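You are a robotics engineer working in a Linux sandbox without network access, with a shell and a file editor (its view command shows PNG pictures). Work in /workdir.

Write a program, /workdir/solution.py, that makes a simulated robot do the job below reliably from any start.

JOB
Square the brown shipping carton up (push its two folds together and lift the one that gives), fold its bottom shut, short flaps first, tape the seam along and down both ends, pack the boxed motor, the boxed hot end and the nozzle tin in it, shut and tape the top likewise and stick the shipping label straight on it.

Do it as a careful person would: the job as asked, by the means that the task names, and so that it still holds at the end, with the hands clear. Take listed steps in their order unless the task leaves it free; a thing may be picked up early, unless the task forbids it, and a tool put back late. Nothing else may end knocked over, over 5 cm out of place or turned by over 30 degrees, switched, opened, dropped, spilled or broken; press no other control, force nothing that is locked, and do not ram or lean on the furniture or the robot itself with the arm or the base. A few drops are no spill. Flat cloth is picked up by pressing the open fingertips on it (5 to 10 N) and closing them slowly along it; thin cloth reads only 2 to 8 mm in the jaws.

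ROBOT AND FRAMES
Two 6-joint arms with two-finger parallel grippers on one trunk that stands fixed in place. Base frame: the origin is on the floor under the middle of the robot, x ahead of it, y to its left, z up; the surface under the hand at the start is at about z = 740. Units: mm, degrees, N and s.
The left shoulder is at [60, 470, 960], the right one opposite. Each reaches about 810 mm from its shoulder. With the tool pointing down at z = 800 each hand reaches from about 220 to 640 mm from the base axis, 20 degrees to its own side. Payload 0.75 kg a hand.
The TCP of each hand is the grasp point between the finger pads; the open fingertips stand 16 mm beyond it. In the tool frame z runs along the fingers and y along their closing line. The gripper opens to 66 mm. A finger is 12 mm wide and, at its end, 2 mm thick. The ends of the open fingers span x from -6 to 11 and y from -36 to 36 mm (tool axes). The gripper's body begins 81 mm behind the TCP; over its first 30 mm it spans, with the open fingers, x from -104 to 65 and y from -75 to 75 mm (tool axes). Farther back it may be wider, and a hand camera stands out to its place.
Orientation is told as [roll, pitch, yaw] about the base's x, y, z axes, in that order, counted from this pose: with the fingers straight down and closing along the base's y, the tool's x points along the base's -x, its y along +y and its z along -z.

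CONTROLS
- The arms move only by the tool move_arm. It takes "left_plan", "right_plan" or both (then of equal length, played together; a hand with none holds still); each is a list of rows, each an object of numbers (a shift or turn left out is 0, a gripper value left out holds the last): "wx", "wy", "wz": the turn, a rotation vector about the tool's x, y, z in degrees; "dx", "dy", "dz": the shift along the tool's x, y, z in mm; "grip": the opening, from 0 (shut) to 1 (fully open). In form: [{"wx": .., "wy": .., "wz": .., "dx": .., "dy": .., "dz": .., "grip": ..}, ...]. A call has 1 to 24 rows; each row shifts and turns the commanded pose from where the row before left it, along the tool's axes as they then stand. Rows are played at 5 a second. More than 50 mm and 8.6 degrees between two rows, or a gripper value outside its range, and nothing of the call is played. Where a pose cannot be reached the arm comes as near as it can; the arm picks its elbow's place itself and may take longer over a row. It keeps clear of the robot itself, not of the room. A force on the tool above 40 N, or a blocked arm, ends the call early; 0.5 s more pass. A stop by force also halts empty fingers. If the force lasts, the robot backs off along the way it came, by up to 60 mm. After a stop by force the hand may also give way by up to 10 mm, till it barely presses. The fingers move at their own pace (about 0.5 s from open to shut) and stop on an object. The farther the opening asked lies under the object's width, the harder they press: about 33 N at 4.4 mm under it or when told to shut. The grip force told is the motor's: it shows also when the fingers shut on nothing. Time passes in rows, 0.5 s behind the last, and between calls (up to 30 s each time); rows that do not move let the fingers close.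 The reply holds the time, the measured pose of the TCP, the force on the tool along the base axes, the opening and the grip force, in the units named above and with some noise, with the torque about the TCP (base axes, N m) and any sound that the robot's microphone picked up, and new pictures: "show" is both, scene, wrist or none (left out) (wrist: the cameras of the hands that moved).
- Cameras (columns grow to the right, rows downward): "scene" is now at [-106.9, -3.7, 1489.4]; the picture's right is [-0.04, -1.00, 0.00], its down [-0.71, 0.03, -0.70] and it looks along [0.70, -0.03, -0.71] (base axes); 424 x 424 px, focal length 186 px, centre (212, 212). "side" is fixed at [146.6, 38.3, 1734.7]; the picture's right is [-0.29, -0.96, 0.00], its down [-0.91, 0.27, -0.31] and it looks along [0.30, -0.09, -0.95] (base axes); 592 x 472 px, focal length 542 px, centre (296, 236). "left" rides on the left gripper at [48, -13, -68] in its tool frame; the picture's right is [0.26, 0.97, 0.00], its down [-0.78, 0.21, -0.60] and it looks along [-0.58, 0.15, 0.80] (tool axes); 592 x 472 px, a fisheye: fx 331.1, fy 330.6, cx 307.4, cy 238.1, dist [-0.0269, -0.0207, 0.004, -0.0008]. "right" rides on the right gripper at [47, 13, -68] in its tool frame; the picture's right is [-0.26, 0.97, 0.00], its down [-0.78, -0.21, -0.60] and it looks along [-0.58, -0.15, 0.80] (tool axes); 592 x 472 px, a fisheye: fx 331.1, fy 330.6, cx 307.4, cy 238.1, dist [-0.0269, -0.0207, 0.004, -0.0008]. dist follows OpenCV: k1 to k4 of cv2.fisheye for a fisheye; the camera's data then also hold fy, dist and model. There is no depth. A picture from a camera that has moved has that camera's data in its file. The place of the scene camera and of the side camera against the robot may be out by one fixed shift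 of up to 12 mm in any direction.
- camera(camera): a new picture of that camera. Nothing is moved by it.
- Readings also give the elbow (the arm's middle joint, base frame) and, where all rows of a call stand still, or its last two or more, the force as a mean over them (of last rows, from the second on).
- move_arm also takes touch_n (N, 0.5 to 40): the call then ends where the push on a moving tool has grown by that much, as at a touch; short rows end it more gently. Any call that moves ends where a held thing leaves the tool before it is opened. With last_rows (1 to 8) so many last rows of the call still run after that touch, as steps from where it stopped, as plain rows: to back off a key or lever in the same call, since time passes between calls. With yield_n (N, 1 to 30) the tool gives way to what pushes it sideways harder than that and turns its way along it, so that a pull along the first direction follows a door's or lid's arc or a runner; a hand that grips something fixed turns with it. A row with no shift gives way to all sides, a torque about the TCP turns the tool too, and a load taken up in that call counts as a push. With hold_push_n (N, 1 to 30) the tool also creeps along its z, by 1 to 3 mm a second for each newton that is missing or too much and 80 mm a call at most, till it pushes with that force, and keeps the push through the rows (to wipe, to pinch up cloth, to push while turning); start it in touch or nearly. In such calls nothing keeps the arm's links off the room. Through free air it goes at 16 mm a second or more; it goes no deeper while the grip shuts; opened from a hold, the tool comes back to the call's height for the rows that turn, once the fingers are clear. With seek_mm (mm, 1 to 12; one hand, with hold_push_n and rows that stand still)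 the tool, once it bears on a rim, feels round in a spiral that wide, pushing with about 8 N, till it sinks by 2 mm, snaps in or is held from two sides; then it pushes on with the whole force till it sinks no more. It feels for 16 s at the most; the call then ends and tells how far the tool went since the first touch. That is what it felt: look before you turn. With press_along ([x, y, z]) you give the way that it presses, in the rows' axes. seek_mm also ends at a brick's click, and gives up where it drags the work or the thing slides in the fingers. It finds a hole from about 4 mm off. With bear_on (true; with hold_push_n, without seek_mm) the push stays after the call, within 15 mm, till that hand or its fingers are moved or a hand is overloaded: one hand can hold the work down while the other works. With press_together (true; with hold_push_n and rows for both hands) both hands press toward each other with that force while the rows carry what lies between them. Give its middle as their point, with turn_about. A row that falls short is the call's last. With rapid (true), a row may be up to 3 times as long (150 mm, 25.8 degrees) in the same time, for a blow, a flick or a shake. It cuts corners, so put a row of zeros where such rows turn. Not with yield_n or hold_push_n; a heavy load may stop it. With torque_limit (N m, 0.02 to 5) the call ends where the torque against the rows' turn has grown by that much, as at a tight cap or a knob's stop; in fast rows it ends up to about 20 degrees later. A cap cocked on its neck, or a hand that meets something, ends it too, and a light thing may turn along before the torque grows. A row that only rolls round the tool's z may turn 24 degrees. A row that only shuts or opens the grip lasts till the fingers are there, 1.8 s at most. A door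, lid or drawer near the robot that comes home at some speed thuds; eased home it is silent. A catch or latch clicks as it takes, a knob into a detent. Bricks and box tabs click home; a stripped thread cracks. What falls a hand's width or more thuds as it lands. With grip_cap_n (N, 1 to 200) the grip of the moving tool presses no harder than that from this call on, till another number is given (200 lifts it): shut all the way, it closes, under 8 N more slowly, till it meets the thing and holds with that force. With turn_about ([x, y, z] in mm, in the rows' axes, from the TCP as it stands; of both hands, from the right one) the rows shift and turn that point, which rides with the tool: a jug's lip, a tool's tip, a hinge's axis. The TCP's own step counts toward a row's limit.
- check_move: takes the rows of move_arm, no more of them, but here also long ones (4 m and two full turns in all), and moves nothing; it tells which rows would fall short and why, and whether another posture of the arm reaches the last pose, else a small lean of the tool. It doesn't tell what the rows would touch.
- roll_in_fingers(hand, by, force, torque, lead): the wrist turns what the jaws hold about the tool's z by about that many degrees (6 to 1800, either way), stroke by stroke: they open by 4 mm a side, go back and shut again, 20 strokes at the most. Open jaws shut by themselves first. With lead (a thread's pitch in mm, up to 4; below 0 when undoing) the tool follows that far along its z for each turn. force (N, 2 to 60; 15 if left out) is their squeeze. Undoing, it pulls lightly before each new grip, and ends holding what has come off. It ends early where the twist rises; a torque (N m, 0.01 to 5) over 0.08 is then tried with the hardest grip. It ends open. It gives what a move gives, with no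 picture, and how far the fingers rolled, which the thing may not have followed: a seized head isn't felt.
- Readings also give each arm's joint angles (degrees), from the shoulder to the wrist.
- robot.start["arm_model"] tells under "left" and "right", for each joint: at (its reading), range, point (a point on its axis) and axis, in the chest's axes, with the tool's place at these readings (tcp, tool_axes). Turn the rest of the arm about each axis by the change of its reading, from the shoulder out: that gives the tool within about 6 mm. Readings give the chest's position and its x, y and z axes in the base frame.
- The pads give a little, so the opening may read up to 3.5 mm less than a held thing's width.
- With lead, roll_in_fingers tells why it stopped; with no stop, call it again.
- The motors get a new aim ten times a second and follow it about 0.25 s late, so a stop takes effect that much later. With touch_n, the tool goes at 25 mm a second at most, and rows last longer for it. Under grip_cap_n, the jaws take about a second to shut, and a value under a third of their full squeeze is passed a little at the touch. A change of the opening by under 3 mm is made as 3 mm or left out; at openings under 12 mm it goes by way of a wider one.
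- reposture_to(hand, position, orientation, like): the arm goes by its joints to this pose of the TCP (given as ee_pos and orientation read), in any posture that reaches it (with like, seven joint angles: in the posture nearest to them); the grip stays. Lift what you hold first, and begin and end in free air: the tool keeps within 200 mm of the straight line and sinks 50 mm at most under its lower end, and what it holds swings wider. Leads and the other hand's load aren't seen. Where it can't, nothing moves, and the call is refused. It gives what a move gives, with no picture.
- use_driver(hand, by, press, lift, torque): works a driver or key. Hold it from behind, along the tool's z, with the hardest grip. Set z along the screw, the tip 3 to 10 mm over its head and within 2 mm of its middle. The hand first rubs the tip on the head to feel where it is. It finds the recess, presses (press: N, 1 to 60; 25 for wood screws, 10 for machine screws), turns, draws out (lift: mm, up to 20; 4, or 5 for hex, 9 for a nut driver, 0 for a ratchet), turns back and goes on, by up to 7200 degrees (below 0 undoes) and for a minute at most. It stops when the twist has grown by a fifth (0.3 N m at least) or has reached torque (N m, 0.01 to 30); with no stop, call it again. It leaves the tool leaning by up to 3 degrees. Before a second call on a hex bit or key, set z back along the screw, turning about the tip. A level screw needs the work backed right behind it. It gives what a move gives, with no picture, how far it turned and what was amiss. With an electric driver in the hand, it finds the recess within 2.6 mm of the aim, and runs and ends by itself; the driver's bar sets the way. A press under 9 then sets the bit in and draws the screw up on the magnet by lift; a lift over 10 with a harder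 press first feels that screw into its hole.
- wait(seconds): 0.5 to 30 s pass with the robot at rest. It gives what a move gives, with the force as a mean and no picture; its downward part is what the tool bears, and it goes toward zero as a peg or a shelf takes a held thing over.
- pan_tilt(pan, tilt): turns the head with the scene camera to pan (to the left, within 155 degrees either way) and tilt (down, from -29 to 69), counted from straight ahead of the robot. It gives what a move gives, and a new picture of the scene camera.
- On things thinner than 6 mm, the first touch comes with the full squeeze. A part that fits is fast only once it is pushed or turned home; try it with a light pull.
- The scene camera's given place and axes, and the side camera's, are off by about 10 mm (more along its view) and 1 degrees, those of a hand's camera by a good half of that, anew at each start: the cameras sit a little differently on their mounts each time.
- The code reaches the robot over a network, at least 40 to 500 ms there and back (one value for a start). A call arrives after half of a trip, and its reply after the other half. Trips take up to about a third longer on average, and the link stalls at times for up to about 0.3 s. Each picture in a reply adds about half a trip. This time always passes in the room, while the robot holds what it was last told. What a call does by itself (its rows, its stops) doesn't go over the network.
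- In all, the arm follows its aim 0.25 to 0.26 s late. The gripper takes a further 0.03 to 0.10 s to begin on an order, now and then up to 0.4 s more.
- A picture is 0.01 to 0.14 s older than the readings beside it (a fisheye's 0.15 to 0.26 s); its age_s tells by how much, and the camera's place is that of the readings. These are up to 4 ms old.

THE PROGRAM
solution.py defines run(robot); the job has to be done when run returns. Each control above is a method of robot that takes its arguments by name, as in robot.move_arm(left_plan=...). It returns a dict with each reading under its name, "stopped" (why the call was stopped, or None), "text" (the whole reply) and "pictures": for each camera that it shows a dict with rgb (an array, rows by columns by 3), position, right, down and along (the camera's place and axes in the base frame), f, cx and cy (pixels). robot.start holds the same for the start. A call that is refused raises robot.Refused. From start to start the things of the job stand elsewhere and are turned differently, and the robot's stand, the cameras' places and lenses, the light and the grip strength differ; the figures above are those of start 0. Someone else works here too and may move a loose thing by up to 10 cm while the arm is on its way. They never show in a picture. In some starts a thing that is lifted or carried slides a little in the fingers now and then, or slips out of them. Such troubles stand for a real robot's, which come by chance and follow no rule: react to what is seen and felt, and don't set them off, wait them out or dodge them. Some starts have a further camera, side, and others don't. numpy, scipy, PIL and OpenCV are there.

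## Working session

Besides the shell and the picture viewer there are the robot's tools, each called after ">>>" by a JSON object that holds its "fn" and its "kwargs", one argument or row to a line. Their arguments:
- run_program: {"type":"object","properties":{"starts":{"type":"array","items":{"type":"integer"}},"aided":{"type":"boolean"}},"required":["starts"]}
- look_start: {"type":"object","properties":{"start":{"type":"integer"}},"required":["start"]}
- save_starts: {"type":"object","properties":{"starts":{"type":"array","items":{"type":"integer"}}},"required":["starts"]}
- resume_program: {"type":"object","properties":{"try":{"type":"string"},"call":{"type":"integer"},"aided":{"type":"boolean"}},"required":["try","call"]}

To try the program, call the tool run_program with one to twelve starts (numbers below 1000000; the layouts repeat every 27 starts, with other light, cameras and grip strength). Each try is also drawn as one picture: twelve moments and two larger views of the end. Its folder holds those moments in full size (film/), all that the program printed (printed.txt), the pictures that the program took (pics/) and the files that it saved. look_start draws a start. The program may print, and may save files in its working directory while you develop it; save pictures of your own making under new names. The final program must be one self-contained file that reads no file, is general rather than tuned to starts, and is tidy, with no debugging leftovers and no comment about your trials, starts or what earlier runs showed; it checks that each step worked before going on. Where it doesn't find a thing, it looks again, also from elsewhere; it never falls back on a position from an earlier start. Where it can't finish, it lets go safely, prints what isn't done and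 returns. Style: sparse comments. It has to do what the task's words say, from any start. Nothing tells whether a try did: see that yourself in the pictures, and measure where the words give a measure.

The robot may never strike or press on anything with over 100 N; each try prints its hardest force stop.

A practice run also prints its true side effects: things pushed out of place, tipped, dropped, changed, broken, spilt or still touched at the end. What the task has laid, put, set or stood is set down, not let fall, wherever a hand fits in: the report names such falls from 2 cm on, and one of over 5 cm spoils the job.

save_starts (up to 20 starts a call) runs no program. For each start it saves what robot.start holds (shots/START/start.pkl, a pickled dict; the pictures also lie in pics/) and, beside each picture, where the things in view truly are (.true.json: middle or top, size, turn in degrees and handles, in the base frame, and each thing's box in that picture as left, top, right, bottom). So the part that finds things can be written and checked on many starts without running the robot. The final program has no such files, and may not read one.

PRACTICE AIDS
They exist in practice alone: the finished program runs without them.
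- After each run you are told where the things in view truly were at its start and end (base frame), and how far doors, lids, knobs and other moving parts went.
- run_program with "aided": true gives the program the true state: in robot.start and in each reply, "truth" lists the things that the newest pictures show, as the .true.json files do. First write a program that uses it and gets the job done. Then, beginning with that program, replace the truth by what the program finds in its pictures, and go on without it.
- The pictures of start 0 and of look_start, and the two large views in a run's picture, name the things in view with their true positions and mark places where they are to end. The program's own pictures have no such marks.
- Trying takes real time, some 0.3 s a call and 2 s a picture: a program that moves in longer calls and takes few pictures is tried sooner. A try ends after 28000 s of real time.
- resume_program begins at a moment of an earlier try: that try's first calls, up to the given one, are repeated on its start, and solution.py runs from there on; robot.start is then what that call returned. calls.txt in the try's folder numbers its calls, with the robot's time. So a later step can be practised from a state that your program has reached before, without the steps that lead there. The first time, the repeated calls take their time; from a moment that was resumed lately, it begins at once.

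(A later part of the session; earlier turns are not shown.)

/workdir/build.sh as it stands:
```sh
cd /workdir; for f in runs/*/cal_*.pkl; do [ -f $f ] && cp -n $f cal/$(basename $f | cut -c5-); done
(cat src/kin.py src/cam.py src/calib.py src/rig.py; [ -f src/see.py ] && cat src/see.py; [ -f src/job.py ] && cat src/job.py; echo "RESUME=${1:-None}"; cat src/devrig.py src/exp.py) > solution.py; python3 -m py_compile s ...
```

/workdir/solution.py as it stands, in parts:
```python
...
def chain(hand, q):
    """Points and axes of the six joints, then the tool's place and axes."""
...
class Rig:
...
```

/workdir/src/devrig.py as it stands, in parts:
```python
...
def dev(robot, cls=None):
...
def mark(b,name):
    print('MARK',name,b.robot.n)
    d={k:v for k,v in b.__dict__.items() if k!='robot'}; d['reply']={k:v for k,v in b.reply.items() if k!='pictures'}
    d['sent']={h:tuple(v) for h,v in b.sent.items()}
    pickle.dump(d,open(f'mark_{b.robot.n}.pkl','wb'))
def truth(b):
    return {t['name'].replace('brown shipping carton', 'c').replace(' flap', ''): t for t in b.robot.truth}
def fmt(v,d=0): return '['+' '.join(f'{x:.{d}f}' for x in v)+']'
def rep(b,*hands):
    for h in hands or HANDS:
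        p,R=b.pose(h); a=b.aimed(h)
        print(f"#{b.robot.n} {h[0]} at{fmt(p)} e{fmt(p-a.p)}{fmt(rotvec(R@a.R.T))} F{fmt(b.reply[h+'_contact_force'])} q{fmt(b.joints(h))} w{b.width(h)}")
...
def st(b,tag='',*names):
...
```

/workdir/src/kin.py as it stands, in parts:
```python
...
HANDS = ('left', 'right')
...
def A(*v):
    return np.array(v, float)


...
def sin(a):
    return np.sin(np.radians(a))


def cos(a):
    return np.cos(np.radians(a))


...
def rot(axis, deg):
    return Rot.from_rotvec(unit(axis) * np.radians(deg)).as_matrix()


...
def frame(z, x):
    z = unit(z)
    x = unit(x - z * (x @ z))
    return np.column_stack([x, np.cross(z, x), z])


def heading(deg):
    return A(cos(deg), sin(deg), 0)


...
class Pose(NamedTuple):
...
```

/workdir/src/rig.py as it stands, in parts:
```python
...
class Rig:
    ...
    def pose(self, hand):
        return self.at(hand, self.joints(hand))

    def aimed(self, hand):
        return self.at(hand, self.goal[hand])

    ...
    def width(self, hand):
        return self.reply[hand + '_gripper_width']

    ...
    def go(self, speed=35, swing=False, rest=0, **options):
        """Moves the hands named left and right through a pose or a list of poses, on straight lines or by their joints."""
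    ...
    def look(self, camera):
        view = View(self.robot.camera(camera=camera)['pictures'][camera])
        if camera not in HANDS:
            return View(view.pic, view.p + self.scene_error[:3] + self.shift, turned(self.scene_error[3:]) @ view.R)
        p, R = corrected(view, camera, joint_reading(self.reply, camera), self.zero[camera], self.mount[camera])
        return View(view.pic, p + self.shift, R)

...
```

View /workdir/v/a.jpg

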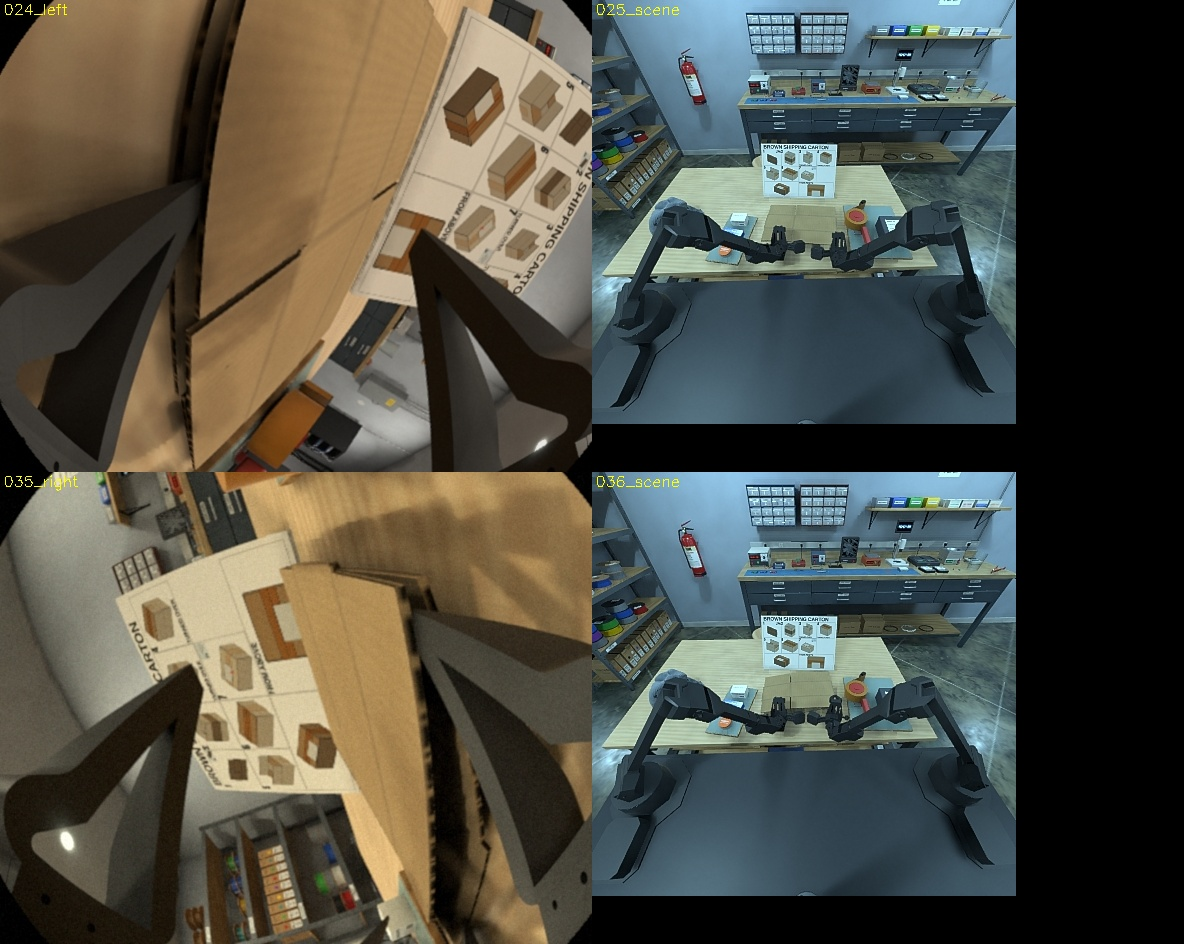

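```bash
cd /workdir
cat > src/exp.py <<'EOF'
def blade(p,R,k=-1,w=66): return Pose(p-R@A(2.5,(w/2+3)*k,16),R)
def bp(b,h='right',k=-1):
    p,R=b.pose(h); return p+R@A(2.5,(b.width(h)/2+3)*k,16)
def flat(b):
    T = truth(b); yaw = T['c inside']['yaw']
    u = heading(yaw); v = heading(yaw+90)
    c = A(*T['c inside']['top']) + 44.5*v; c[2]=740
    return c,u,v,yaw
def run(robot):
    b=dev(robot); b.look('scene')
    c,u,v,yaw=flat(b)
    b.go(**{h:b.aimed(h)+60*Z for h in HANDS})
    def sp(s,k,d,z,t=57,w=66):
        zz=v*sin(t)-Z*cos(t); return blade(c+s*u+(d-126)*v+z*Z,frame(zz,k*u),k,w)
    L=lambda *a: sp(-30,1,*a)
    Rr=lambda *a: sp(180,-1,*a)
    b.go(left=L(-15,60,45),right=Rr(-15,60,45),swing=True); b.go(left=L(-15,10),right=Rr(-15,10)); rep(b)
    for t in ((-15,0),(-12,6),(6,6),(10,2),(12,-6)):
        b.go(left=L(*t),speed=6)
    rep(b,'left'); b.look('scene'); st(b); c,u,v,yaw=flat(b)
    def say(t):
        c1,u1,v1,_=flat(b); d=bp(b)-c1; print(fmt([d@u1,d@v1+126,d[2]],1),end=''); st(b,t)
    for t in ((-12,2),(6,2),(8,9),(10,24,64),(14,40,68)):
        b.go(right=Rr(*t),speed=6); say(t)
    def arc(a,d,t=90,w=66): return sp(30+150*cos(a),-1,d,1+150*sin(a),t,w)
    for t in ((22,25,75),(30,50,85),(35,92)):
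        b.go(right=arc(*t),speed=10); say(t)
    mark(b,'in')
    b.go(right=arc(48,92,90,0),grip=0,speed=8,rest=3); say('pinch'); rep(b)
    b.go(right=arc(62,92,90,0),speed=12); say(62)
    b.go(left=[L(-15,10),L(-20,60)-160*u]); mark(b,'pinched')
    for a in (90,120,135,140,90):
        b.go(right=[arc(x,92,90,0)-3*Z for x in (a-(10 if a!=90 else 0),a)],speed=12); say(a)
    rep(b); b.look('scene'); mark(b,'bent')
EOF
sh build.sh "('040_start0',8)"
```

```text
(no output)
```

>>> {"fn": "resume_program", "kwargs": {
  "try": "040_start0",
  "call": 8,
  "aided": true
}}

```text
start 0: the program crashed; ended at 46 s after 23 calls; force stops 0; side effects: carton back bottom is still touched; picture: runs/043_start0/film.png
truly, at the start (base frame, mm): brown shipping carton middle [442.0, 99.0, 742.0], turned -83.0 degrees; boxed motor middle [524.0, 314.0, 775.0], turned -95.0 degrees; brown shipping carton inside top [398.0, 94.0, 818.0], turned -83.0 degrees; boxed hot end middle [433.0, 330.0, 769.0], turned -104.0 degrees; nozzle tin middle [344.0, 342.0, 766.0], turned -100.0 degrees; shipping label middle [396.0, -428.0, 829.0], turned -93.0 degrees; brown shipping carton back bottom flap middle [373.0, -61.0, 751.0], turned to 0.0 degrees (shut 90.0, open 0.0); brown shipping carton back wall middle [461.0, -50.0, 751.0], turned to 178.0 degrees (shut 90.0, open 0.0); brown shipping carton front bottom flap middle [354.0, 88.0, 742.0], turned to 0.0 degrees (shut 90.0, open 0.0); brown shipping carton left bottom flap middle [354.0, 123.0, 748.0], turned to 0.0 degrees (shut 90.0, open 0.0); brown shipping carton back top flap middle [550.0, -38.0, 751.0], turned to 0.0 degrees (shut 90.0, open 0.0); red tape gun middle [466.0, -283.0,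 783.0], turned -1.0 degrees; order board middle [435.0, 330.0, 747.0], turned -100.0 degrees; brown shipping carton left wall middle [438.0, 134.0, 748.0], turned to 2.0 degrees (shut 90.0, open 0.0); brown shipping carton front top flap middle [531.0, 110.0, 742.0], turned to 0.0 degrees (shut 90.0, open 0.0); brown shipping carton left top flap middle [522.0, 145.0, 748.0], turned to 0.0 degrees (shut 90.0, open 0.0)
truly, at the end (base frame, mm): brown shipping carton middle [573.0, 126.0, 743.0], turned -81.0 degrees; boxed motor middle [524.0, 320.0, 775.0], turned -94.0 degrees; brown shipping carton inside top [531.0, 119.0, 821.0], turned -81.0 degrees; boxed hot end middle [433.0, 334.0, 769.0], turned -103.0 degrees; nozzle tin middle [344.0, 343.0, 766.0], turned -99.0 degrees; shipping label middle [396.0, -428.0, 829.0], turned -93.0 degrees; brown shipping carton back bottom flap middle [495.0, 78.0, 894.0], turned to 2.2 degrees (shut 90.0, open 0.0); brown shipping carton right bottom flap middle [512.0, -15.0, 820.0], turned to -0.1 degrees (shut 90.0, open 0.0); brown shipping carton left bottom flap middle [476.0, 205.0, 821.0], turned to 1.0 degrees (shut 90.0, open 0.0); order board middle [435.0, 334.0, 747.0], turned -99.0 degrees; brown shipping carton back wall middle [583.0, 92.0, 893.0], turned to 103.6 degrees (shut 90.0, open 0.0); brown shipping carton right wall middle [595.0, -2.0, 818.0], turned to 76.4 degrees (shut 90.0, open 0.0); brown shipping carton front bottom flap middle [485.0, 112.0, 745.0], turned to -1.3 degrees (shut 90.0, open 0.0); brown shipping carton left wall middle [560.0, 219.0, 819.0], turned to 76.4 degrees (shut 90.0, open 0.0); brown shipping carton back top flap middle [670.0, 106.0, 890.0], turned to 0.0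 degrees (shut 90.0, open 0.0); brown shipping carton right top flap middle [679.0, 12.0, 815.0], turned to 0.2 degrees (shut 90.0, open 0.0)
truly, parts that move: brown shipping carton back bottom flap turns from 90 (shut) to 0 (open) degrees: 0 at the start, -5.1 to 2.2 on the way, 2.2 at the end; brown shipping carton back wall turns from 90 (shut) to 0 (open) degrees: 178 at the start, 103.6 to 178 on the way, 103.6 at the end; brown shipping carton front bottom flap turns from 90 (shut) to 0 (open) degrees: 0 at the start, -5.5 to 0 on the way, -1.3 at the end; brown shipping carton left bottom flap turns from 90 (shut) to 0 (open) degrees: 0 at the start, 0 to 6 on the way, 1 at the end; brown shipping carton back top flap turns from 90 (shut) to 0 (open) degrees: 0 at the start, 0 to 0 on the way, 0 at the end; brown shipping carton left wall turns from 90 (shut) to 0 (open) degrees: 2 at the start, 2 to 76.4 on the way, 76.4 at the end; brown shipping carton front top flap turns from 90 (shut) to 0 (open) degrees: 0 at the start, 0 to 1.4 on the way, 1.4 at the end; brown shipping carton left top flap turns from 90 (shut) to 0 (open) degrees: 0 at the start, 0 to 0 on the way, -0 at the end
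#13 l at[378 122 789] e[0 2 0][0 0 0] F[0 -2 2] q[66 37 114 -93 49 -126] w66.1
#13 r at[369 -98 790] e[-1 -3 1][-0 -0 -0] F[2 2 2] q[69 40 107 -84 53 -131] w66.1
#18 l at[406 116 780] e[1 -3 7][-0 -1 -1] F[-5 8 14] q[63 40 110 -98 48 -125] w65.0
 T   a=2 c[516 2 746] l-95/0 hz-0.00
[181.1 -13.8 2.1] T (-12, 2)  a=2 c[516 2 746] l-95/0 hz-0.00
[179.1 2.3 2.3] T (6, 2)  a=2 c[516 2 746] l-95/0 hz-0.00
[179.8 3.0 4.2] T (8, 9)  a=2 c[518 2 746] l-95/0 hz-0.00
[182.7 4.5 20.7] T (10, 24, 64) bb=-2 a=7 c[518 4 754] l-95/0 hz-0.00
[183.4 3.5 33.7] T (14, 40, 68) bb=-4 fb=-2 a=10 c[520 6 758] l-94/0 hz-0.01
[174.7 7.4 54.6] T (22, 25, 75) bb=-5 fb=-3 a=18 c[526 13 768] l-92/0 hz-0.02
[163.0 20.4 72.6] T (30, 50, 85) bb=-5 fb=-4 a=24 c[531 20 776] l-90/0 hz-0.03
[175.5 23.1 86.7] T (35, 92) bb=-2 a=14 c[558 35 791] l-81/7 hz-0.08
MARK in 27
[173.6 24.5 103.5] T pinch bb=-3 fb=-2 lb=3 a=16 c[564 47 801] l-80/11 hz-0.01
#28 l at[410 118 778] e[5 -1 5][-1 -1 1] F[-1 2 7] q[62 41 109 -97 48 -124] w65.8
#28 r at[466 -62 849] e[5 -11 -7][-3 1 -1] F[-5 -12 3] q[64 55 84 -105 77 -133] w4.1
[182.0 24.1 120.4] T 62 bb=-4 fb=-6 lb=6 a=8 c[574 65 814] l-79/18 hz-0.03
MARK pinched 30
[62.8 25.9 150.2] T 90 bb=2 a=76 c[578 109 818] l-81/0 hz-0.03
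Traceback (most recent call last):
  File "solution.py", line 549, in run
    b.go(right=[arc(x,92,90,0)-3*Z for x in (a-(10 if a!=90 else 0),a)],speed=12); say(a)
    ~~~~^^^^^^^^^^^^^^^^^^^^^^^^^^^^^^^^^^^^^^^^^^^^^^^^^^^^^^^^^^^^^^^^^^^^^^^^^
  File "solution.py", line 373, in go
    marks = [chain(h, leg(t))[2:] for t in np.linspace(0, 1, 5)]
                      ~~~^^^
  File "solution.py", line 394, in <lambda>
    return lambda t: reach(Pose(p + (pose.p - p) * t, R @ turned(w * t))) if t else q0
                     ~~~~~^^^^^^^^^^^^^^^^^^^^^^^^^^^^^^^^^^^^^^^^^^^^^^^
  File "solution.py", line 386, in reach
    raise Trouble(f'the {hand} hand cannot reach {target.p.round()}')
<run_path>.Trouble: the right hand cannot reach [471.  62. 889.]
```

```bash
cd /workdir && cat > src/exp.py <<'EOF'
def blade(p,R,k=-1,w=66): return Pose(p-R@A(2.5,(w/2+3)*k,16),R)
def bp(b,h='right',k=-1):
    p,R=b.pose(h); return p+R@A(2.5,(b.width(h)/2+3)*k,16)
def flat(b):
    T = truth(b); yaw = T['c inside']['yaw']
    u = heading(yaw); v = heading(yaw+90)
    c = A(*T['c inside']['top']) + 44.5*v; c[2]=740
    return c,u,v,yaw
def run(robot):
    b=dev(robot); b.look('scene')
    c,u,v,yaw=flat(b)
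    b.go(**{h:b.aimed(h)+60*Z for h in HANDS})
    def sp(s,k,d,z,t=57,w=66):
        az=yaw+90-25*k
        zz=heading(az)*sin(t)-Z*cos(t); return blade(c+s*u+(d-126)*v+z*Z,frame(zz,k*heading(az-90)),k,w)
    L=lambda *a: sp(-35,1,*a)
    Rr=lambda *a: sp(215,-1,*a)
    b.go(left=L(-15,60,45),right=Rr(-15,60,45),swing=True); b.go(left=L(-15,10),right=Rr(-15,10)); rep(b)
    for t in ((-15,0),(-12,6),(3,6),(6,2),(8,-6)):
        b.go(left=L(*t),speed=6)
    rep(b,'left'); b.look('scene'); st(b); c,u,v,yaw=flat(b)
    def say(t):
        c1,u1,v1,_=flat(b); d=bp(b)-c1; e=bp(b,'left',1)-c1; print(fmt([d@u1,d@v1+126,d[2],e@v1+126,e[2]],1),end=''); st(b,t)
    for t in ((-12,3),(5,3),(7,10),(9,24,64),(10,36,70)):
        b.go(right=Rr(*t),speed=6); say(t)
    def arc(a,d,t=90,w=66): return sp(65+150*cos(a),-1,d,1+150*sin(a),t,w)
    b.go(right=arc(24,12,70,3),grip=0,speed=8,rest=3); say('pinch'); rep(b)
    mark(b,'pinched')
    for a,t in ((40,80),(60,88),(80,90),(100,90),(120,88),(140,80)):
        b.go(right=[arc(x,10,t,3) for x in (a-10,a)],speed=12); say(a)
    rep(b); b.look('scene'); mark(b,'bent')
    for a,t in ((120,88),(100,90),(80,90)):
        b.go(right=[arc(x,10,t,3) for x in (a+10,a)],speed=12); say(a)
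    mark(b,'back')
EOF
sh build.sh "('040_start0',8)"
```

```text
(no output)
```

>>> {"fn": "resume_program", "kwargs": {
  "try": "040_start0",
  "call": 8,
  "aided": true
}}

```text
start 0: the program ran to its end; ended at 54 s after 27 calls; force stops 0; side effects: none; picture: runs/044_start0/film.png
truly, at the start (base frame, mm): brown shipping carton middle [442.0, 99.0, 742.0], turned -83.0 degrees; boxed motor middle [524.0, 314.0, 775.0], turned -95.0 degrees; brown shipping carton inside top [398.0, 94.0, 818.0], turned -83.0 degrees; boxed hot end middle [433.0, 330.0, 769.0], turned -104.0 degrees; nozzle tin middle [344.0, 342.0, 766.0], turned -100.0 degrees; shipping label middle [396.0, -428.0, 829.0], turned -93.0 degrees; brown shipping carton back bottom flap middle [373.0, -61.0, 751.0], turned to 0.0 degrees (shut 90.0, open 0.0); brown shipping carton back wall middle [461.0, -50.0, 751.0], turned to 178.0 degrees (shut 90.0, open 0.0); brown shipping carton front bottom flap middle [354.0, 88.0, 742.0], turned to 0.0 degrees (shut 90.0, open 0.0); brown shipping carton left bottom flap middle [354.0, 123.0, 748.0], turned to 0.0 degrees (shut 90.0, open 0.0); brown shipping carton back top flap middle [550.0, -38.0, 751.0], turned to 0.0 degrees (shut 90.0, open 0.0); red tape gun middle [466.0, -283.0, 783.0], turned -1.0 degrees; order board middle [435.0, 330.0, 747.0], turned -100.0 degrees; brown shipping carton left wall middle [438.0, 134.0, 748.0], turned to 2.0 degrees (shut 90.0, open 0.0); brown shipping carton front top flap middle [531.0, 110.0, 742.0], turned to 0.0 degrees (shut 90.0, open 0.0); brown shipping carton left top flap middle [522.0, 145.0, 748.0], turned to 0.0 degrees (shut 90.0, open 0.0)
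truly, at the end (base frame, mm): brown shipping carton middle [552.0, 99.0, 742.0], turned -88.0 degrees; boxed motor middle [524.0, 314.0, 775.0], turned -95.0 degrees; brown shipping carton inside top [507.0, 98.0, 818.0], turned -88.0 degrees; boxed hot end middle [433.0, 330.0, 769.0], turned -104.0 degrees; nozzle tin middle [344.0, 342.0, 766.0], turned -100.0 degrees; shipping label middle [396.0, -428.0, 829.0], turned -93.0 degrees; brown shipping carton left bottom flap middle [466.0, 132.0, 750.0], turned to 0.2 degrees (shut 90.0, open 0.0); brown shipping carton front bottom flap middle [463.0, 96.0, 742.0], turned to 0.2 degrees (shut 90.0, open 0.0); brown shipping carton left wall middle [551.0, 134.0, 750.0], turned to 3.2 degrees (shut 90.0, open 0.0); brown shipping carton back bottom flap middle [468.0, -53.0, 754.0], turned to 0.3 degrees (shut 90.0, open 0.0); brown shipping carton right bottom flap middle [473.0, -89.0, 746.0], turned to 0.1 degrees (shut 90.0, open 0.0); order board middle [435.0, 330.0, 747.0], turned -100.0 degrees; brown shipping carton back wall middle [557.0, -51.0, 754.0], turned to 176.8 degrees (shut 90.0, open 0.0); brown shipping carton left top flap middle [636.0, 137.0, 750.0], turned to -0.2 degrees (shut 90.0, open 0.0); brown shipping carton front top flap middle [641.0, 102.0, 742.0], turned to 0.6 degrees (shut 90.0, open 0.0); brown shipping carton back top flap middle [646.0, -48.0, 754.0], turned to -0.0 degrees (shut 90.0, open 0.0)
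truly, parts that move: brown shipping carton back bottom flap turns from 90 (shut) to 0 (open) degrees: 0 at the start, -7 to 0.3 on the way, 0.3 at the end; brown shipping carton back wall turns from 90 (shut) to 0 (open) degrees: 178 at the start, 153 to 178 on the way, 176.8 at the end; brown shipping carton front bottom flap turns from 90 (shut) to 0 (open) degrees: 0 at the start, -2.9 to 0.2 on the way, 0.2 at the end; brown shipping carton left bottom flap turns from 90 (shut) to 0 (open) degrees: 0 at the start, 0 to 3.9 on the way, 0.2 at the end; brown shipping carton back top flap turns from 90 (shut) to 0 (open) degrees: 0 at the start, 0 to 0 on the way, -0 at the end; brown shipping carton left wall turns from 90 (shut) to 0 (open) degrees: 2 at the start, 2 to 27 on the way, 3.2 at the end; brown shipping carton front top flap turns from 90 (shut) to 0 (open) degrees: 0 at the start, 0 to 1.2 on the way, 0.6 at the end; brown shipping carton left top flap turns from 90 (shut) to 0 (open) degrees: 0 at the start, -0.2 to 0 on the way, -0.2 at the end
#13 l at[379 124 789] e[1 2 -0][-0 0 0] F[1 -2 2] q[58 32 126 -137 40 -107] w66.1
#13 r at[369 -131 790] e[-1 -3 1][-0 0 -0] F[2 2 2] q[61 32 127 -129 41 -110] w66.1
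#18 l at[403 117 780] e[1 -4 7][-1 -1 -0] F[-5 5 13] q[55 36 122 -142 40 -105] w65.2
 T   a=2 c[516 2 746] l-95/0 hz-0.00
[216.5 -11.2 4.0 -2.5 1.1] T (-12, 3)  a=2 c[516 1 746] l-95/0 hz-0.00
[213.9 1.1 3.1 -2.5 1.6] T (5, 3)  a=2 c[516 2 746] l-95/0 hz-0.00
[215.3 2.5 6.4 -3.5 1.6] T (7, 10)  a=3 c[518 2 748] l-95/0 hz-0.00
[216.4 0.1 21.8 -2.8 1.5] T (9, 24, 64) bb=-2 a=7 c[520 3 754] l-94/0 hz-0.01
[216.0 1.6 33.7 -2.8 1.5] T (10, 36, 70) bb=-4 fb=-2 a=10 c[520 4 758] l-94/0 hz-0.01
[211.3 0.5 60.8 -4.0 2.0] T pinch bb=-6 fb=-3 a=18 c[526 11 770] l-92/1 hz-0.02
#25 l at[406 117 781] e[5 -4 8][-1 -1 -0] F[-2 4 10] q[55 36 122 -142 40 -105] w65.2
#25 r at[385 -130 810] e[5 -8 -1][1 0 -2] F[-2 -8 4] q[62 36 126 -129 58 -104] w2.9
MARK pinched 25
[202.5 2.9 87.2 -3.7 2.7] T 40 bb=-7 fb=-2 lb=4 a=27 c[528 18 782] l-92/1 hz-0.02
STOP 27 stopped in row 7 (right hand): the held thing left the tool; the commanded pose 
[140.0 -39.1 125.7 -11.7 -1.6] T 60  a=3 c[550 24 748] l-84/0 hz-0.00
[86.3 -26.5 159.0 -11.7 -1.8] T 80  a=3 c[550 24 748] l-84/0 hz-0.00
[35.6 -16.3 158.8 -11.3 -1.6] T 100  a=3 c[550 24 748] l-84/0 hz-0.00
[-12.3 -8.0 141.3 -11.3 -1.6] T 120  a=3 c[550 24 748] l-84/0 hz-0.00
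[-36.4 2.4 129.1 -6.3 -1.1] T 140  a=3 c[554 24 748] l-88/0 hz-0.00
#31 l at[423 139 777] e[22 18 4][-2 -0 5] F[3 8 -0] q[52 36 122 -141 40 -104] w63.2
#31 r at[413 124 874] e[15 -4 29][2 -2 -2] F[-6 -18 15] q[73 62 57 -102 55 -149] w0.0
MARK bent 32
[-1.1 -19.3 135.3 -21.7 -1.4] T 120  a=3 c[554 24 748] l-88/0 hz-0.00
[47.4 -25.2 154.6 -22.0 -1.4] T 100  a=3 c[554 24 748] l-88/0 hz-0.00
[98.5 -30.8 154.9 -22.2 -1.7] T 80  a=3 c[554 24 748] l-88/0 hz-0.00
MARK back 35
```

```bash
cd /workdir
cat > src/exp.py <<'EOF'
def blade(p,R,k=1,w=66): return Pose(p-R@A(2.5,(w/2+3)*k,16),R)
def bp(b,h='right',k=1):
    p,R=b.pose(h); return p+R@A(2.5,(b.width(h)/2+3)*k,16)
def flat(b):
    T = truth(b); yaw = T['c inside']['yaw']
    u = heading(yaw); v = heading(yaw+90)
    c = A(*T['c inside']['top']) + 44.5*v; c[2]=740
    return c,u,v,yaw
def run(robot):
    b=dev(robot); b.look('scene')
    c,u,v,yaw=flat(b)
    b.go(**{h:b.aimed(h)+60*Z for h in HANDS})
    def sp(s,o,d,z,t=57,w=66):
        az=yaw+90+o
        zz=heading(az)*sin(t)-Z*cos(t); return blade(c+s*u+(d-126)*v+z*Z,frame(zz,heading(az-90)),1,w)
    L=lambda *a: sp(0,-25,*a)
    Rr=lambda s,*a: sp(s,10,*a)
    b.go(left=L(-15,60,45),right=Rr(170,-15,60,45),swing=True); b.go(left=L(-15,10),right=Rr(170,-15,10)); rep(b)
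    for t in ((-15,0),(-12,7),(0,7),(8,3),(10,-6)):
        b.go(left=L(*t),speed=6)
    rep(b,'left'); b.look('scene'); st(b); c,u,v,yaw=flat(b)
    def say(t):
        c1,u1,v1,_=flat(b); d=bp(b)-c1; e=bp(b,'left',1)-c1; print(fmt([d@u1,d@v1+126,d[2],e@v1+126,e[2]],1),end=''); st(b,t)
    for t in ((170,-12,2),(170,5,2),(170,7,9),(170,9,20,66)):
        b.go(right=Rr(*t),speed=6); say(t)
    mark(b,'hooked')
    for t in ((140,16,20,68),(175,23,20,68),(140,30,20,68),(175,37,20,68)):
        b.go(right=Rr(*t),speed=15); say(t)
    b.go(right=Rr(175,42,45,75,3),grip=0,speed=8,rest=3); say('pinch'); rep(b)
    mark(b,'pinched'); b.look('scene')
EOF
sh build.sh "('040_start0',8)"
```

```text
(no output)
```

>>> {"fn": "resume_program", "kwargs": {
  "try": "040_start0",
  "call": 8,
  "aided": true
}}

```text
start 0: the program ran to its end; ended at 41 s after 21 calls; force stops 0; side effects: carton back bottom is still touched; carton front bottom is still touched; picture: runs/045_start0/film.png
truly, at the start (base frame, mm): brown shipping carton middle [442.0, 99.0, 742.0], turned -83.0 degrees; boxed motor middle [524.0, 314.0, 775.0], turned -95.0 degrees; brown shipping carton inside top [398.0, 94.0, 818.0], turned -83.0 degrees; boxed hot end middle [433.0, 330.0, 769.0], turned -104.0 degrees; nozzle tin middle [344.0, 342.0, 766.0], turned -100.0 degrees; shipping label middle [396.0, -428.0, 829.0], turned -93.0 degrees; brown shipping carton back bottom flap middle [373.0, -61.0, 751.0], turned to 0.0 degrees (shut 90.0, open 0.0); brown shipping carton back wall middle [461.0, -50.0, 751.0], turned to 178.0 degrees (shut 90.0, open 0.0); brown shipping carton front bottom flap middle [354.0, 88.0, 742.0], turned to 0.0 degrees (shut 90.0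, open 0.0); brown shipping carton left bottom flap middle [354.0, 123.0, 748.0], turned to 0.0 degrees (shut 90.0, open 0.0); brown shipping carton back top flap middle [550.0, -38.0, 751.0], turned to 0.0 degrees (shut 90.0, open 0.0); red tape gun middle [466.0, -283.0, 783.0], turned -1.0 degrees; order board middle [435.0, 330.0, 747.0], turned -100.0 degrees; brown shipping carton left wall middle [438.0, 134.0, 748.0], turned to 2.0 degrees (shut 90.0, open 0.0); brown shipping carton front top flap middle [531.0, 110.0, 742.0], turned to 0.0 degrees (shut 90.0, open 0.0); brown shipping carton left top flap middle [522.0, 145.0, 748.0], turned to 0.0 degrees (shut 90.0, open 0.0)
truly, at the end (base frame, mm): brown shipping carton middle [527.0, 88.0, 744.0], turned -89.0 degrees; boxed motor middle [524.0, 314.0, 775.0], turned -95.0 degrees; brown shipping carton inside top [484.0, 87.0, 822.0], turned -89.0 degrees; boxed hot end middle [433.0, 330.0, 769.0], turned -104.0 degrees; nozzle tin middle [344.0, 342.0, 766.0], turned -100.0 degrees; shipping label middle [396.0, -428.0, 829.0], turned -93.0 degrees; brown shipping carton back bottom flap middle [442.0, -61.0, 784.0], turned to -12.1 degrees (shut 90.0, open 0.0); brown shipping carton right bottom flap middle [445.0, -97.0, 759.0], turned to -0.0 degrees (shut 90.0, open 0.0); brown shipping carton front bottom flap middle [438.0, 87.0, 743.0], turned to -4.2 degrees (shut 90.0, open 0.0); brown shipping carton left bottom flap middle [442.0, 123.0, 763.0], turned to 0.0 degrees (shut 90.0, open 0.0); brown shipping carton right wall middle [530.0, -96.0, 757.0], turned to 9.9 degrees (shut 90.0, open 0.0); brown shipping carton back wall middle [530.0, -60.0, 774.0], turned to 170.1 degrees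 (shut 90.0, open 0.0); brown shipping carton left wall middle [526.0, 125.0, 761.0], turned to 9.9 degrees (shut 90.0, open 0.0); red tape gun middle [466.0, -283.0, 783.0], turned -1.0 degrees; brown shipping carton right top flap middle [615.0, -95.0, 755.0], turned to 0.6 degrees (shut 90.0, open 0.0); brown shipping carton left top flap middle [611.0, 126.0, 758.0], turned to -0.3 degrees (shut 90.0, open 0.0)
truly, parts that move: brown shipping carton back bottom flap turns from 90 (shut) to 0 (open) degrees: 0 at the start, -12.1 to 0 on the way, -12.1 at the end; brown shipping carton back wall turns from 90 (shut) to 0 (open) degrees: 178 at the start, 170.1 to 178 on the way, 170.1 at the end; brown shipping carton front bottom flap turns from 90 (shut) to 0 (open) degrees: 0 at the start, -4.2 to 0 on the way, -4.2 at the end; brown shipping carton left bottom flap turns from 90 (shut) to 0 (open) degrees: 0 at the start, 0 to 0 on the way, 0 at the end; brown shipping carton back top flap turns from 90 (shut) to 0 (open) degrees: 0 at the start, 0 to 0 on the way, 0 at the end; brown shipping carton left wall turns from 90 (shut) to 0 (open) degrees: 2 at the start, 2 to 9.9 on the way, 9.9 at the end; brown shipping carton front top flap turns from 90 (shut) to 0 (open) degrees: 0 at the start, 0 to 0.1 on the way, 0.1 at the end; brown shipping carton left top flap turns from 90 (shut) to 0 (open) degrees: 0 at the start, -0.3 to 0 on the way, -0.3 at the end
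#13 l at[378 89 789] e[1 2 -0][0 0 0] F[1 -2 3] q[61 34 120 -129 37 -114] w66.1
#13 r at[370 -82 790] e[-0 -3 1][-1 -0 -0] F[2 2 3] q[69 39 109 -94 47 50] w66.1
#18 l at[402 82 780] e[-0 -4 7][-0 -1 -0] F[-6 6 13] q[58 38 116 -133 37 -112] w65.2
 T   a=2 c[517 4 746] l-95/0 hz-0.00
[172.0 -12.5 2.1 0.7 1.7] T (170, -12, 2)  a=2 c[517 4 746] l-95/0 hz-0.00
[170.1 2.3 1.6 -0.4 1.7] T (170, 5, 2)  a=2 c[517 3 746] l-95/0 hz-0.00
[168.2 0.2 3.9 -0.1 2.2] T (170, 7, 9)  a=2 c[518 4 746] l-95/0 hz-0.00
[169.6 2.7 18.2 0.3 1.2] T (170, 9, 20, 66) bb=-2 a=6 c[518 4 752] l-94/0 hz-0.00
MARK hooked 23
[144.5 11.8 17.9 -0.3 1.7] T (140, 16, 20, 68) bb=-2 a=7 c[519 4 752] l-94/0 hz-0.00
[175.8 13.3 15.2 -1.3 1.7] T (175, 23, 20, 68) bb=-3 a=6 c[520 4 752] l-93/0 hz-0.01
[146.8 16.6 17.6 -0.8 1.7] T (140, 30, 20, 68) bb=-2 a=7 c[525 10 753] l-92/0 hz-0.01
[177.2 15.3 13.7 -1.0 1.6] T (175, 37, 20, 68) bb=-3 a=5 c[526 11 751] l-91/0 hz-0.01
[177.0 18.5 44.2 -3.5 1.6] T pinch bb=-12 fb=-4 a=10 c[528 14 759] l-89/0 hz-0.03
#28 l at[405 81 780] e[3 -5 8][-1 -1 -0] F[-2 2 8] q[58 38 115 -134 37 -112] w65.5
#28 r at[410 -90 793] e[1 -2 -1][0 -0 0] F[3 4 2] q[67 48 106 -109 64 64] w2.6
MARK pinched 28
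```

```bash
cd /workdir
cat > src/exp.py <<'EOF'
def blade(p,R,k=1,w=66): return Pose(p-R@A(2.5,(w/2+3)*k,16),R)
def bp(b,h='right',k=1):
    p,R=b.pose(h); return p+R@A(2.5,(b.width(h)/2+3)*k,16)
def run(robot):
    b=dev(robot); b.look('scene')
    yaw=-89; u=heading(yaw); v=heading(yaw+90); c=A(527,88,740)
    def sp(s,o,d,z,t=57,w=66):
        az=yaw+90+o
        zz=heading(az)*sin(t)-Z*cos(t); return blade(c+s*u+(d-126)*v+z*Z,frame(zz,heading(az-90)),1,w)
    b.go(left=[sp(0,-31,-20,10),sp(-150,-35,-20,25,45)]); b.go(left=[sp(-135,-35,20,15,45,0),sp(-130,-35,20,-2,45,0)],grip=0,speed=10); st(b); rep(b)
    def arc(a,t=90,dz=0): return sp(15+150*cos(a),-6,18,dz+1+150*sin(a),t,3)
    for a,t in ((20,78),(40,86),(60,90),(80,90),(100,90),(110,90)):
        b.go(right=[arc(x,t,-3) for x in (a-10,a)],speed=12); st(b,a)
    rep(b); b.look('scene')
    b.go(left=[sp(-170,-35,-20,25,45,0),sp(-230,-35,-20,150,45,0)]); mark(b,'free')
    for a,t in ((125,90),(140,90)):
        b.go(right=[arc(x,t,-3) for x in (a-10,a)],speed=12); st(b,a)
    rep(b,'right')
    for a,t in ((120,90),(100,90),(80,90)):
        b.go(right=[arc(x,t,5) for x in (a+10,a)],speed=12); st(b,a)
    mark(b,'bent')
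    P=b.aimed('right'); P0=Pose(A(420,-40,990),P.R); b.go(right=P0,speed=20); st(b,'up')
    ax=-P.R[:,0]
    b.go(right=[Pose(A(420+k,-40,990+40*min(k/45,1)),rot(ax,k)@P.R) for k in (22,45,68,90)],speed=20); st(b,'hang')
    b.go(right=Pose(A(510,-40,988),b.aimed('right').R),speed=10); b.look('scene'); st(b,'stand'); rep(b); mark(b,'stand')
EOF
sh build.sh "('045_start0',28)"
```

```text
(no output)
```

>>> {"fn": "resume_program", "kwargs": {
  "try": "045_start0",
  "call": 28,
  "aided": true
}}

```text
start 0: the program crashed; ended at 41 s after 1 calls; force stops 0; side effects: carton back bottom is still touched; carton front bottom is still touched; picture: runs/046_start0/film.png
truly, at the start (base frame, mm): brown shipping carton middle [442.0, 99.0, 742.0], turned -83.0 degrees; boxed motor middle [524.0, 314.0, 775.0], turned -95.0 degrees; brown shipping carton inside top [398.0, 94.0, 818.0], turned -83.0 degrees; boxed hot end middle [433.0, 330.0, 769.0], turned -104.0 degrees; nozzle tin middle [344.0, 342.0, 766.0], turned -100.0 degrees; shipping label middle [396.0, -428.0, 829.0], turned -93.0 degrees; brown shipping carton back bottom flap middle [373.0, -61.0, 751.0], turned to 0.0 degrees (shut 90.0, open 0.0); brown shipping carton back wall middle [461.0, -50.0, 751.0], turned to 178.0 degrees (shut 90.0, open 0.0); brown shipping carton front bottom flap middle [354.0, 88.0, 742.0], turned to 0.0 degrees (shut 90.0, open 0.0); brown shipping carton left bottom flap middle [354.0, 123.0, 748.0], turned to 0.0 degrees (shut 90.0, open 0.0); brown shipping carton back top flap middle [550.0, -38.0, 751.0], turned to 0.0 degrees (shut 90.0, open 0.0); red tape gun middle [466.0, -283.0, 783.0], turned -1.0 degrees; order board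 middle [435.0, 330.0, 747.0], turned -100.0 degrees; brown shipping carton left wall middle [438.0, 134.0, 748.0], turned to 2.0 degrees (shut 90.0, open 0.0); brown shipping carton front top flap middle [531.0, 110.0, 742.0], turned to 0.0 degrees (shut 90.0, open 0.0); brown shipping carton left top flap middle [522.0, 145.0, 748.0], turned to 0.0 degrees (shut 90.0, open 0.0)
truly, at the end (base frame, mm): brown shipping carton middle [527.0, 88.0, 744.0], turned -89.0 degrees; boxed motor middle [524.0, 314.0, 775.0], turned -95.0 degrees; brown shipping carton inside top [484.0, 87.0, 822.0], turned -89.0 degrees; boxed hot end middle [433.0, 330.0, 769.0], turned -104.0 degrees; nozzle tin middle [344.0, 342.0, 766.0], turned -100.0 degrees; shipping label middle [396.0, -428.0, 829.0], turned -93.0 degrees; brown shipping carton back bottom flap middle [442.0, -61.0, 784.0], turned to -12.1 degrees (shut 90.0, open 0.0); brown shipping carton right bottom flap middle [445.0, -97.0, 759.0], turned to -0.0 degrees (shut 90.0, open 0.0); brown shipping carton front bottom flap middle [438.0, 87.0, 743.0], turned to -4.2 degrees (shut 90.0, open 0.0); brown shipping carton left bottom flap middle [442.0, 123.0, 763.0], turned to 0.0 degrees (shut 90.0, open 0.0); brown shipping carton right wall middle [530.0, -96.0, 757.0], turned to 9.9 degrees (shut 90.0, open 0.0); brown shipping carton back wall middle [530.0, -60.0, 774.0], turned to 170.1 degrees (shut 90.0, open 0.0); brown shipping carton left wall middle [526.0, 125.0, 761.0], turned to 9.9 degrees (shut 90.0, open 0.0); red tape gun middle [466.0, -283.0, 783.0], turned -1.0 degrees; brown shipping carton right top flap middle [615.0, -95.0, 755.0], turned to 0.6 degrees (shut 90.0, open 0.0); brown shipping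 carton left top flap middle [611.0, 126.0, 758.0], turned to -0.3 degrees (shut 90.0, open 0.0)
truly, parts that move: brown shipping carton back bottom flap turns from 90 (shut) to 0 (open) degrees: 0 at the start, -12.1 to 0 on the way, -12.1 at the end; brown shipping carton back wall turns from 90 (shut) to 0 (open) degrees: 178 at the start, 170.1 to 178 on the way, 170.1 at the end; brown shipping carton front bottom flap turns from 90 (shut) to 0 (open) degrees: 0 at the start, -4.2 to 0 on the way, -4.2 at the end; brown shipping carton left bottom flap turns from 90 (shut) to 0 (open) degrees: 0 at the start, 0 to 0 on the way, 0 at the end; brown shipping carton back top flap turns from 90 (shut) to 0 (open) degrees: 0 at the start, 0 to 0 on the way, 0 at the end; brown shipping carton left wall turns from 90 (shut) to 0 (open) degrees: 2 at the start, 2 to 9.9 on the way, 9.9 at the end; brown shipping carton front top flap turns from 90 (shut) to 0 (open) degrees: 0 at the start, 0 to 0.1 on the way, 0.1 at the end; brown shipping carton left top flap turns from 90 (shut) to 0 (open) degrees: 0 at the start, -0.3 to 0 on the way, -0.3 at the end
Traceback (most recent call last):
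  File "solution.py", line 526, in run
    b.go(left=[sp(0,-31,-20,10),sp(-150,-35,-20,25,45)]); b.go(left=[sp(-135,-35,20,15,45,0),sp(-130,-35,20,-2,45,0)],grip=0,speed=10); st(b); rep(b)
    ~~~~^^^^^^^^^^^^^^^^^^^^^^^^^^^^^^^^^^^^^^^^^^^^^^^^
  File "solution.py", line 373, in go
    marks = [chain(h, leg(t))[2:] for t in np.linspace(0, 1, 5)]
                      ~~~^^^
  File "solution.py", line 394, in <lambda>
    return lambda t: reach(Pose(p + (pose.p - p) * t, R @ turned(w * t))) if t else q0
                     ~~~~~^^^^^^^^^^^^^^^^^^^^^^^^^^^^^^^^^^^^^^^^^^^^^^^
  File "solution.py", line 386, in reach
    raise Trouble(f'the {hand} hand cannot reach {target.p.round()}')
<run_path>.Trouble: the left hand cannot reach [392. 230. 802.]
```

```bash
cd /workdir && cat > dry.py <<'EOF'
import sys, os, pickle, numpy as np
os.makedirs('/tmp/dry',exist_ok=True); os.chdir('/tmp/dry'); sys.path.insert(0,'/workdir')
import solution as S
start=pickle.load(open('/workdir/shots/0/start.pkl','rb'))
class Fake:
    Refused=Exception; start=start
    def camera(s,camera): return start
    def wait(s,**k): return start
def play(self,paths,grip=None,show=None,**o):
    for h,qs in paths.items():
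        for q in qs:
            pts=S.chain(h,q)[0]; w=pts[3]
            if (w[0]<230 and w[2]<861) or q[2]<20 or abs(q[4])<12 or np.abs(q-self.goal[h]).max()>25: print('WARN',h,S.fmt(w),S.fmt(q))
            self.goal[h]=q
        self.reply=dict(self.reply); self.reply[h+'_joint angles']=np.insert(q-self.zero[h],2,0)
        if len(sys.argv)>1: print(h,S.fmt(self.aimed(h).p),S.fmt(q))
    return True
S.Rig.play=play; S.st=S.rep=S.mark=lambda *a,**k:None
S.run(Fake()); print('dry ok')
EOF
sed -i 's/sp(-150,-35,/sp(-150,-5,/; s/sp(-135,-35,/sp(-135,-5,/; s/sp(-130,-35,/sp(-130,-5,/; s/sp(-170,-35,/sp(-170,-5,/; s/sp(-230,-35,/sp(-230,-5,/' src/exp.py; sh build.sh "('045_start0',28)"; python3 dry.py 1
```

```text
left [393 237 802] [49 21 133 -105 31 -127]
left [410 219 751] [49 33 126 -114 33 -117]
WARN right [215 -95 845] [67 49 103 -106 66 62]
WARN right [214 -85 838] [68 51 100 -104 67 61]
WARN right [214 -75 832] [69 53 97 -101 69 60]
WARN right [213 -66 825] [69 55 94 -99 70 59]
WARN right [213 -56 819] [70 57 91 -97 72 58]
WARN right [213 -54 827] [70 56 92 -96 72 57]
WARN right [213 -51 836] [70 55 92 -96 72 56]
WARN right [213 -49 844] [70 53 92 -95 72 54]
right [407 -66 797] [70 53 92 -95 72 54]
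WARN right [211 -46 843] [70 54 91 -96 73 55]
WARN right [210 -43 841] [71 54 90 -97 75 55]
WARN right [209 -40 840] [71 55 89 -98 77 55]
WARN right [208 -38 838] [71 55 89 -99 79 54]
WARN right [208 -33 845] [71 55 88 -98 79 53]
WARN right [208 -28 853] [72 54 87 -98 78 52]
WARN right [207 -23 860] [72 54 86 -98 78 50]
right [406 -40 840] [72 54 86 -98 78 50]
WARN right [207 -16 861] [72 54 84 -98 79 49]
right [405 0 872] [73 57 75 -98 81 42]
right [404 49 890] [75 63 56 -95 81 30]Traceback (most recent call last):
  File "/workdir/dry.py", line 19, in <module>
    S.run(Fake()); print('dry ok')
    ~~~~~^^^^^^^^
  File "/workdir/solution.py", line 529, in run
    b.go(right=[arc(x,t,-3) for x in (a-10,a)],speed=12); st(b,a)
    ~~~~^^^^^^^^^^^^^^^^^^^^^^^^^^^^^^^^^^^^^^^^^^^^^^^^
  File "/workdir/solution.py", line 373, in go
    marks = [chain(h, leg(t))[2:] for t in np.linspace(0, 1, 5)]
                      ~~~^^^
  File "/workdir/solution.py", line 394, in <lambda>
    return lambda t: reach(Pose(p + (pose.p - p) * t, R @ turned(w * t))) if t else q0
                     ~~~~~^^^^^^^^^^^^^^^^^^^^^^^^^^^^^^^^^^^^^^^^^^^^^^^
  File "/workdir/solution.py", line 386, in reach
    raise Trouble(f'the {hand} hand cannot reach {target.p.round()}')
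solution.Trouble: the right hand cannot reach [404.  75. 892.]
```

```bash
cd /workdir && cat > src/exp.py <<'EOF'
def blade(p,R,k=1,w=66): return Pose(p-R@A(2.5,(w/2+3)*k,16),R)
def run(robot):
    b=dev(robot); b.look('scene')
    yaw=-89; u=heading(yaw); v=heading(yaw+90); c=A(527,88,740)
    def sp(s,o,d,z,t=57,w=66):
        az=yaw+90+o
        zz=heading(az)*sin(t)-Z*cos(t); return blade(c+s*u+(d-126)*v+z*Z,frame(zz,heading(az-90)),1,w)
    b.go(left=[sp(0,-31,-20,10),sp(-150,-10,-20,25,45)]); b.go(right=b.aimed('right')+25*v,speed=10); c=c+25*v
    b.go(left=[sp(-135,-10,20,15,45,0),sp(-128,-10,20,2,45,0)],grip=0,speed=10); st(b); rep(b)
    sh=lambda a: 110*(1-cos(min(a,110)))
    def arc(a,t=90,dz=0): return sp(15+150*cos(a)+sh(a),-6,18,dz+1+150*sin(a),t,3)
    for a,t in ((20,78),(40,86),(60,90),(80,90),(100,90),(110,90)):
        b.go(right=[arc(x,t,-3) for x in (a-10,a)],left=[sp(-128+sh(x),-10-x/5,20,2,45,0) for x in (a-10,a)],speed=12); st(b,a)
    rep(b); b.look('scene')
    b.go(left=[sp(-20,-30,-20,25,45,0),sp(-200,-5,-20,150,45,0)]); mark(b,'free')
    for a,t in ((125,90),(140,90)):
        b.go(right=[arc(x,t,-3) for x in (a-10,a)],speed=12); st(b,a)
    rep(b,'right')
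    for a,t in ((120,90),(100,90),(80,90)):
        b.go(right=[arc(x,t,5) for x in (a+10,a)],speed=12); st(b,a)
    mark(b,'bent')
    P=b.aimed('right'); P0=Pose(A(420,-80,990),P.R); b.go(right=P0,speed=20); st(b,'up')
    ax=-P.R[:,0]
    b.go(right=[Pose(A(420,-80,990+40*min(k/45,1)),rot(ax,k)@P.R) for k in (22,45,68,90)],speed=20); st(b,'hang')
    b.go(right=Pose(A(450,-80,988),b.aimed('right').R),speed=10); b.look('scene'); st(b,'stand'); rep(b); mark(b,'stand')
EOF
sh build.sh "('045_start0',28)"; python3 dry.py 1 | tail -22
```

```text
left [393 236 802] [48 20 135 -114 29 -123]
WARN right [225 -104 851] [66 48 105 -110 63 63]
right [434 -87 794] [64 49 103 -111 62 62]
left [435 218 755] [44 33 124 -123 29 -117]
left [435 212 755] [44 33 125 -129 28 -115]
right [432 -72 797] [67 54 91 -98 70 54]
left [436 194 755] [44 34 123 -132 26 -115]
right [431 -65 840] [68 52 90 -101 76 53]
left [437 165 755] [46 35 119 -131 23 -118]
right [431 -55 872] [68 50 89 -103 79 50]
left [438 130 755] [48 37 113 -128 21 -123]
right [431 -41 890] [69 50 86 -102 79 46]
left [439 92 755] [50 40 107 -122 18 -131]
right [430 -28 890] [70 51 82 -101 79 44]
left [440 74 755] [51 41 104 -119 16 -135]
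right [430 -21 883] [70 53 79 -100 79 44]
left [394 289 903] [42 -3 138 -76 26 -166]
right [430 14 865] [71 61 66 -98 79 38]Traceback (most recent call last):
  File "/workdir/dry.py", line 19, in <module>
    S.run(Fake()); print('dry ok')
    ~~~~~^^^^^^^^
  File "/workdir/solution.py", line 533, in run
    b.go(right=[arc(x,t,-3) for x in (a-10,a)],speed=12); st(b,a)
    ~~~~^^^^^^^^^^^^^^^^^^^^^^^^^^^^^^^^^^^^^^^^^^^^^^^^
  File "/workdir/solution.py", line 373, in go
    marks = [chain(h, leg(t))[2:] for t in np.linspace(0, 1, 5)]
                      ~~~^^^
  File "/workdir/solution.py", line 394, in <lambda>
    return lambda t: reach(Pose(p + (pose.p - p) * t, R @ turned(w * t))) if t else q0
                     ~~~~~^^^^^^^^^^^^^^^^^^^^^^^^^^^^^^^^^^^^^^^^^^^^^^^
  File "/workdir/solution.py", line 386, in reach
    raise Trouble(f'the {hand} hand cannot reach {target.p.round()}')
solution.Trouble: the right hand cannot reach [429.  43. 839.]
```

```bash
cd /workdir && sed -i 's/sh=lambda a: 110/sh=lambda a: 150/; s/sp(-20,-30,-20,25,45,0)/sp(40,-30,-20,25,45,0)/' src/exp.py; sh build.sh "('045_start0',28)"; python3 dry.py 1 | tail -14
```

```text
left [440 45 755] [54 44 97 -100 18 -151]
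right [431 -75 890] [67 46 95 -104 79 52]
left [441 20 755] [55 46 92 -91 17 -161]
right [431 -75 883] [67 47 94 -104 79 52]
left [394 289 903] [42 -3 138 -76 26 -166]
right [431 -40 865] [69 53 84 -102 79 48]
right [430 -11 839] [70 61 73 -100 79 45]
right [431 -51 880] [69 50 88 -102 79 49]
right [431 -75 898] [67 44 95 -104 79 51]
right [431 -75 898] [67 44 95 -104 79 51]
right [420 -80 990] [68 31 98 -101 77 41]
right [420 -80 1030] [47 42 30 0 108 -38]
right [450 -80 988] [45 47 29 0 104 -40]
dry ok
```

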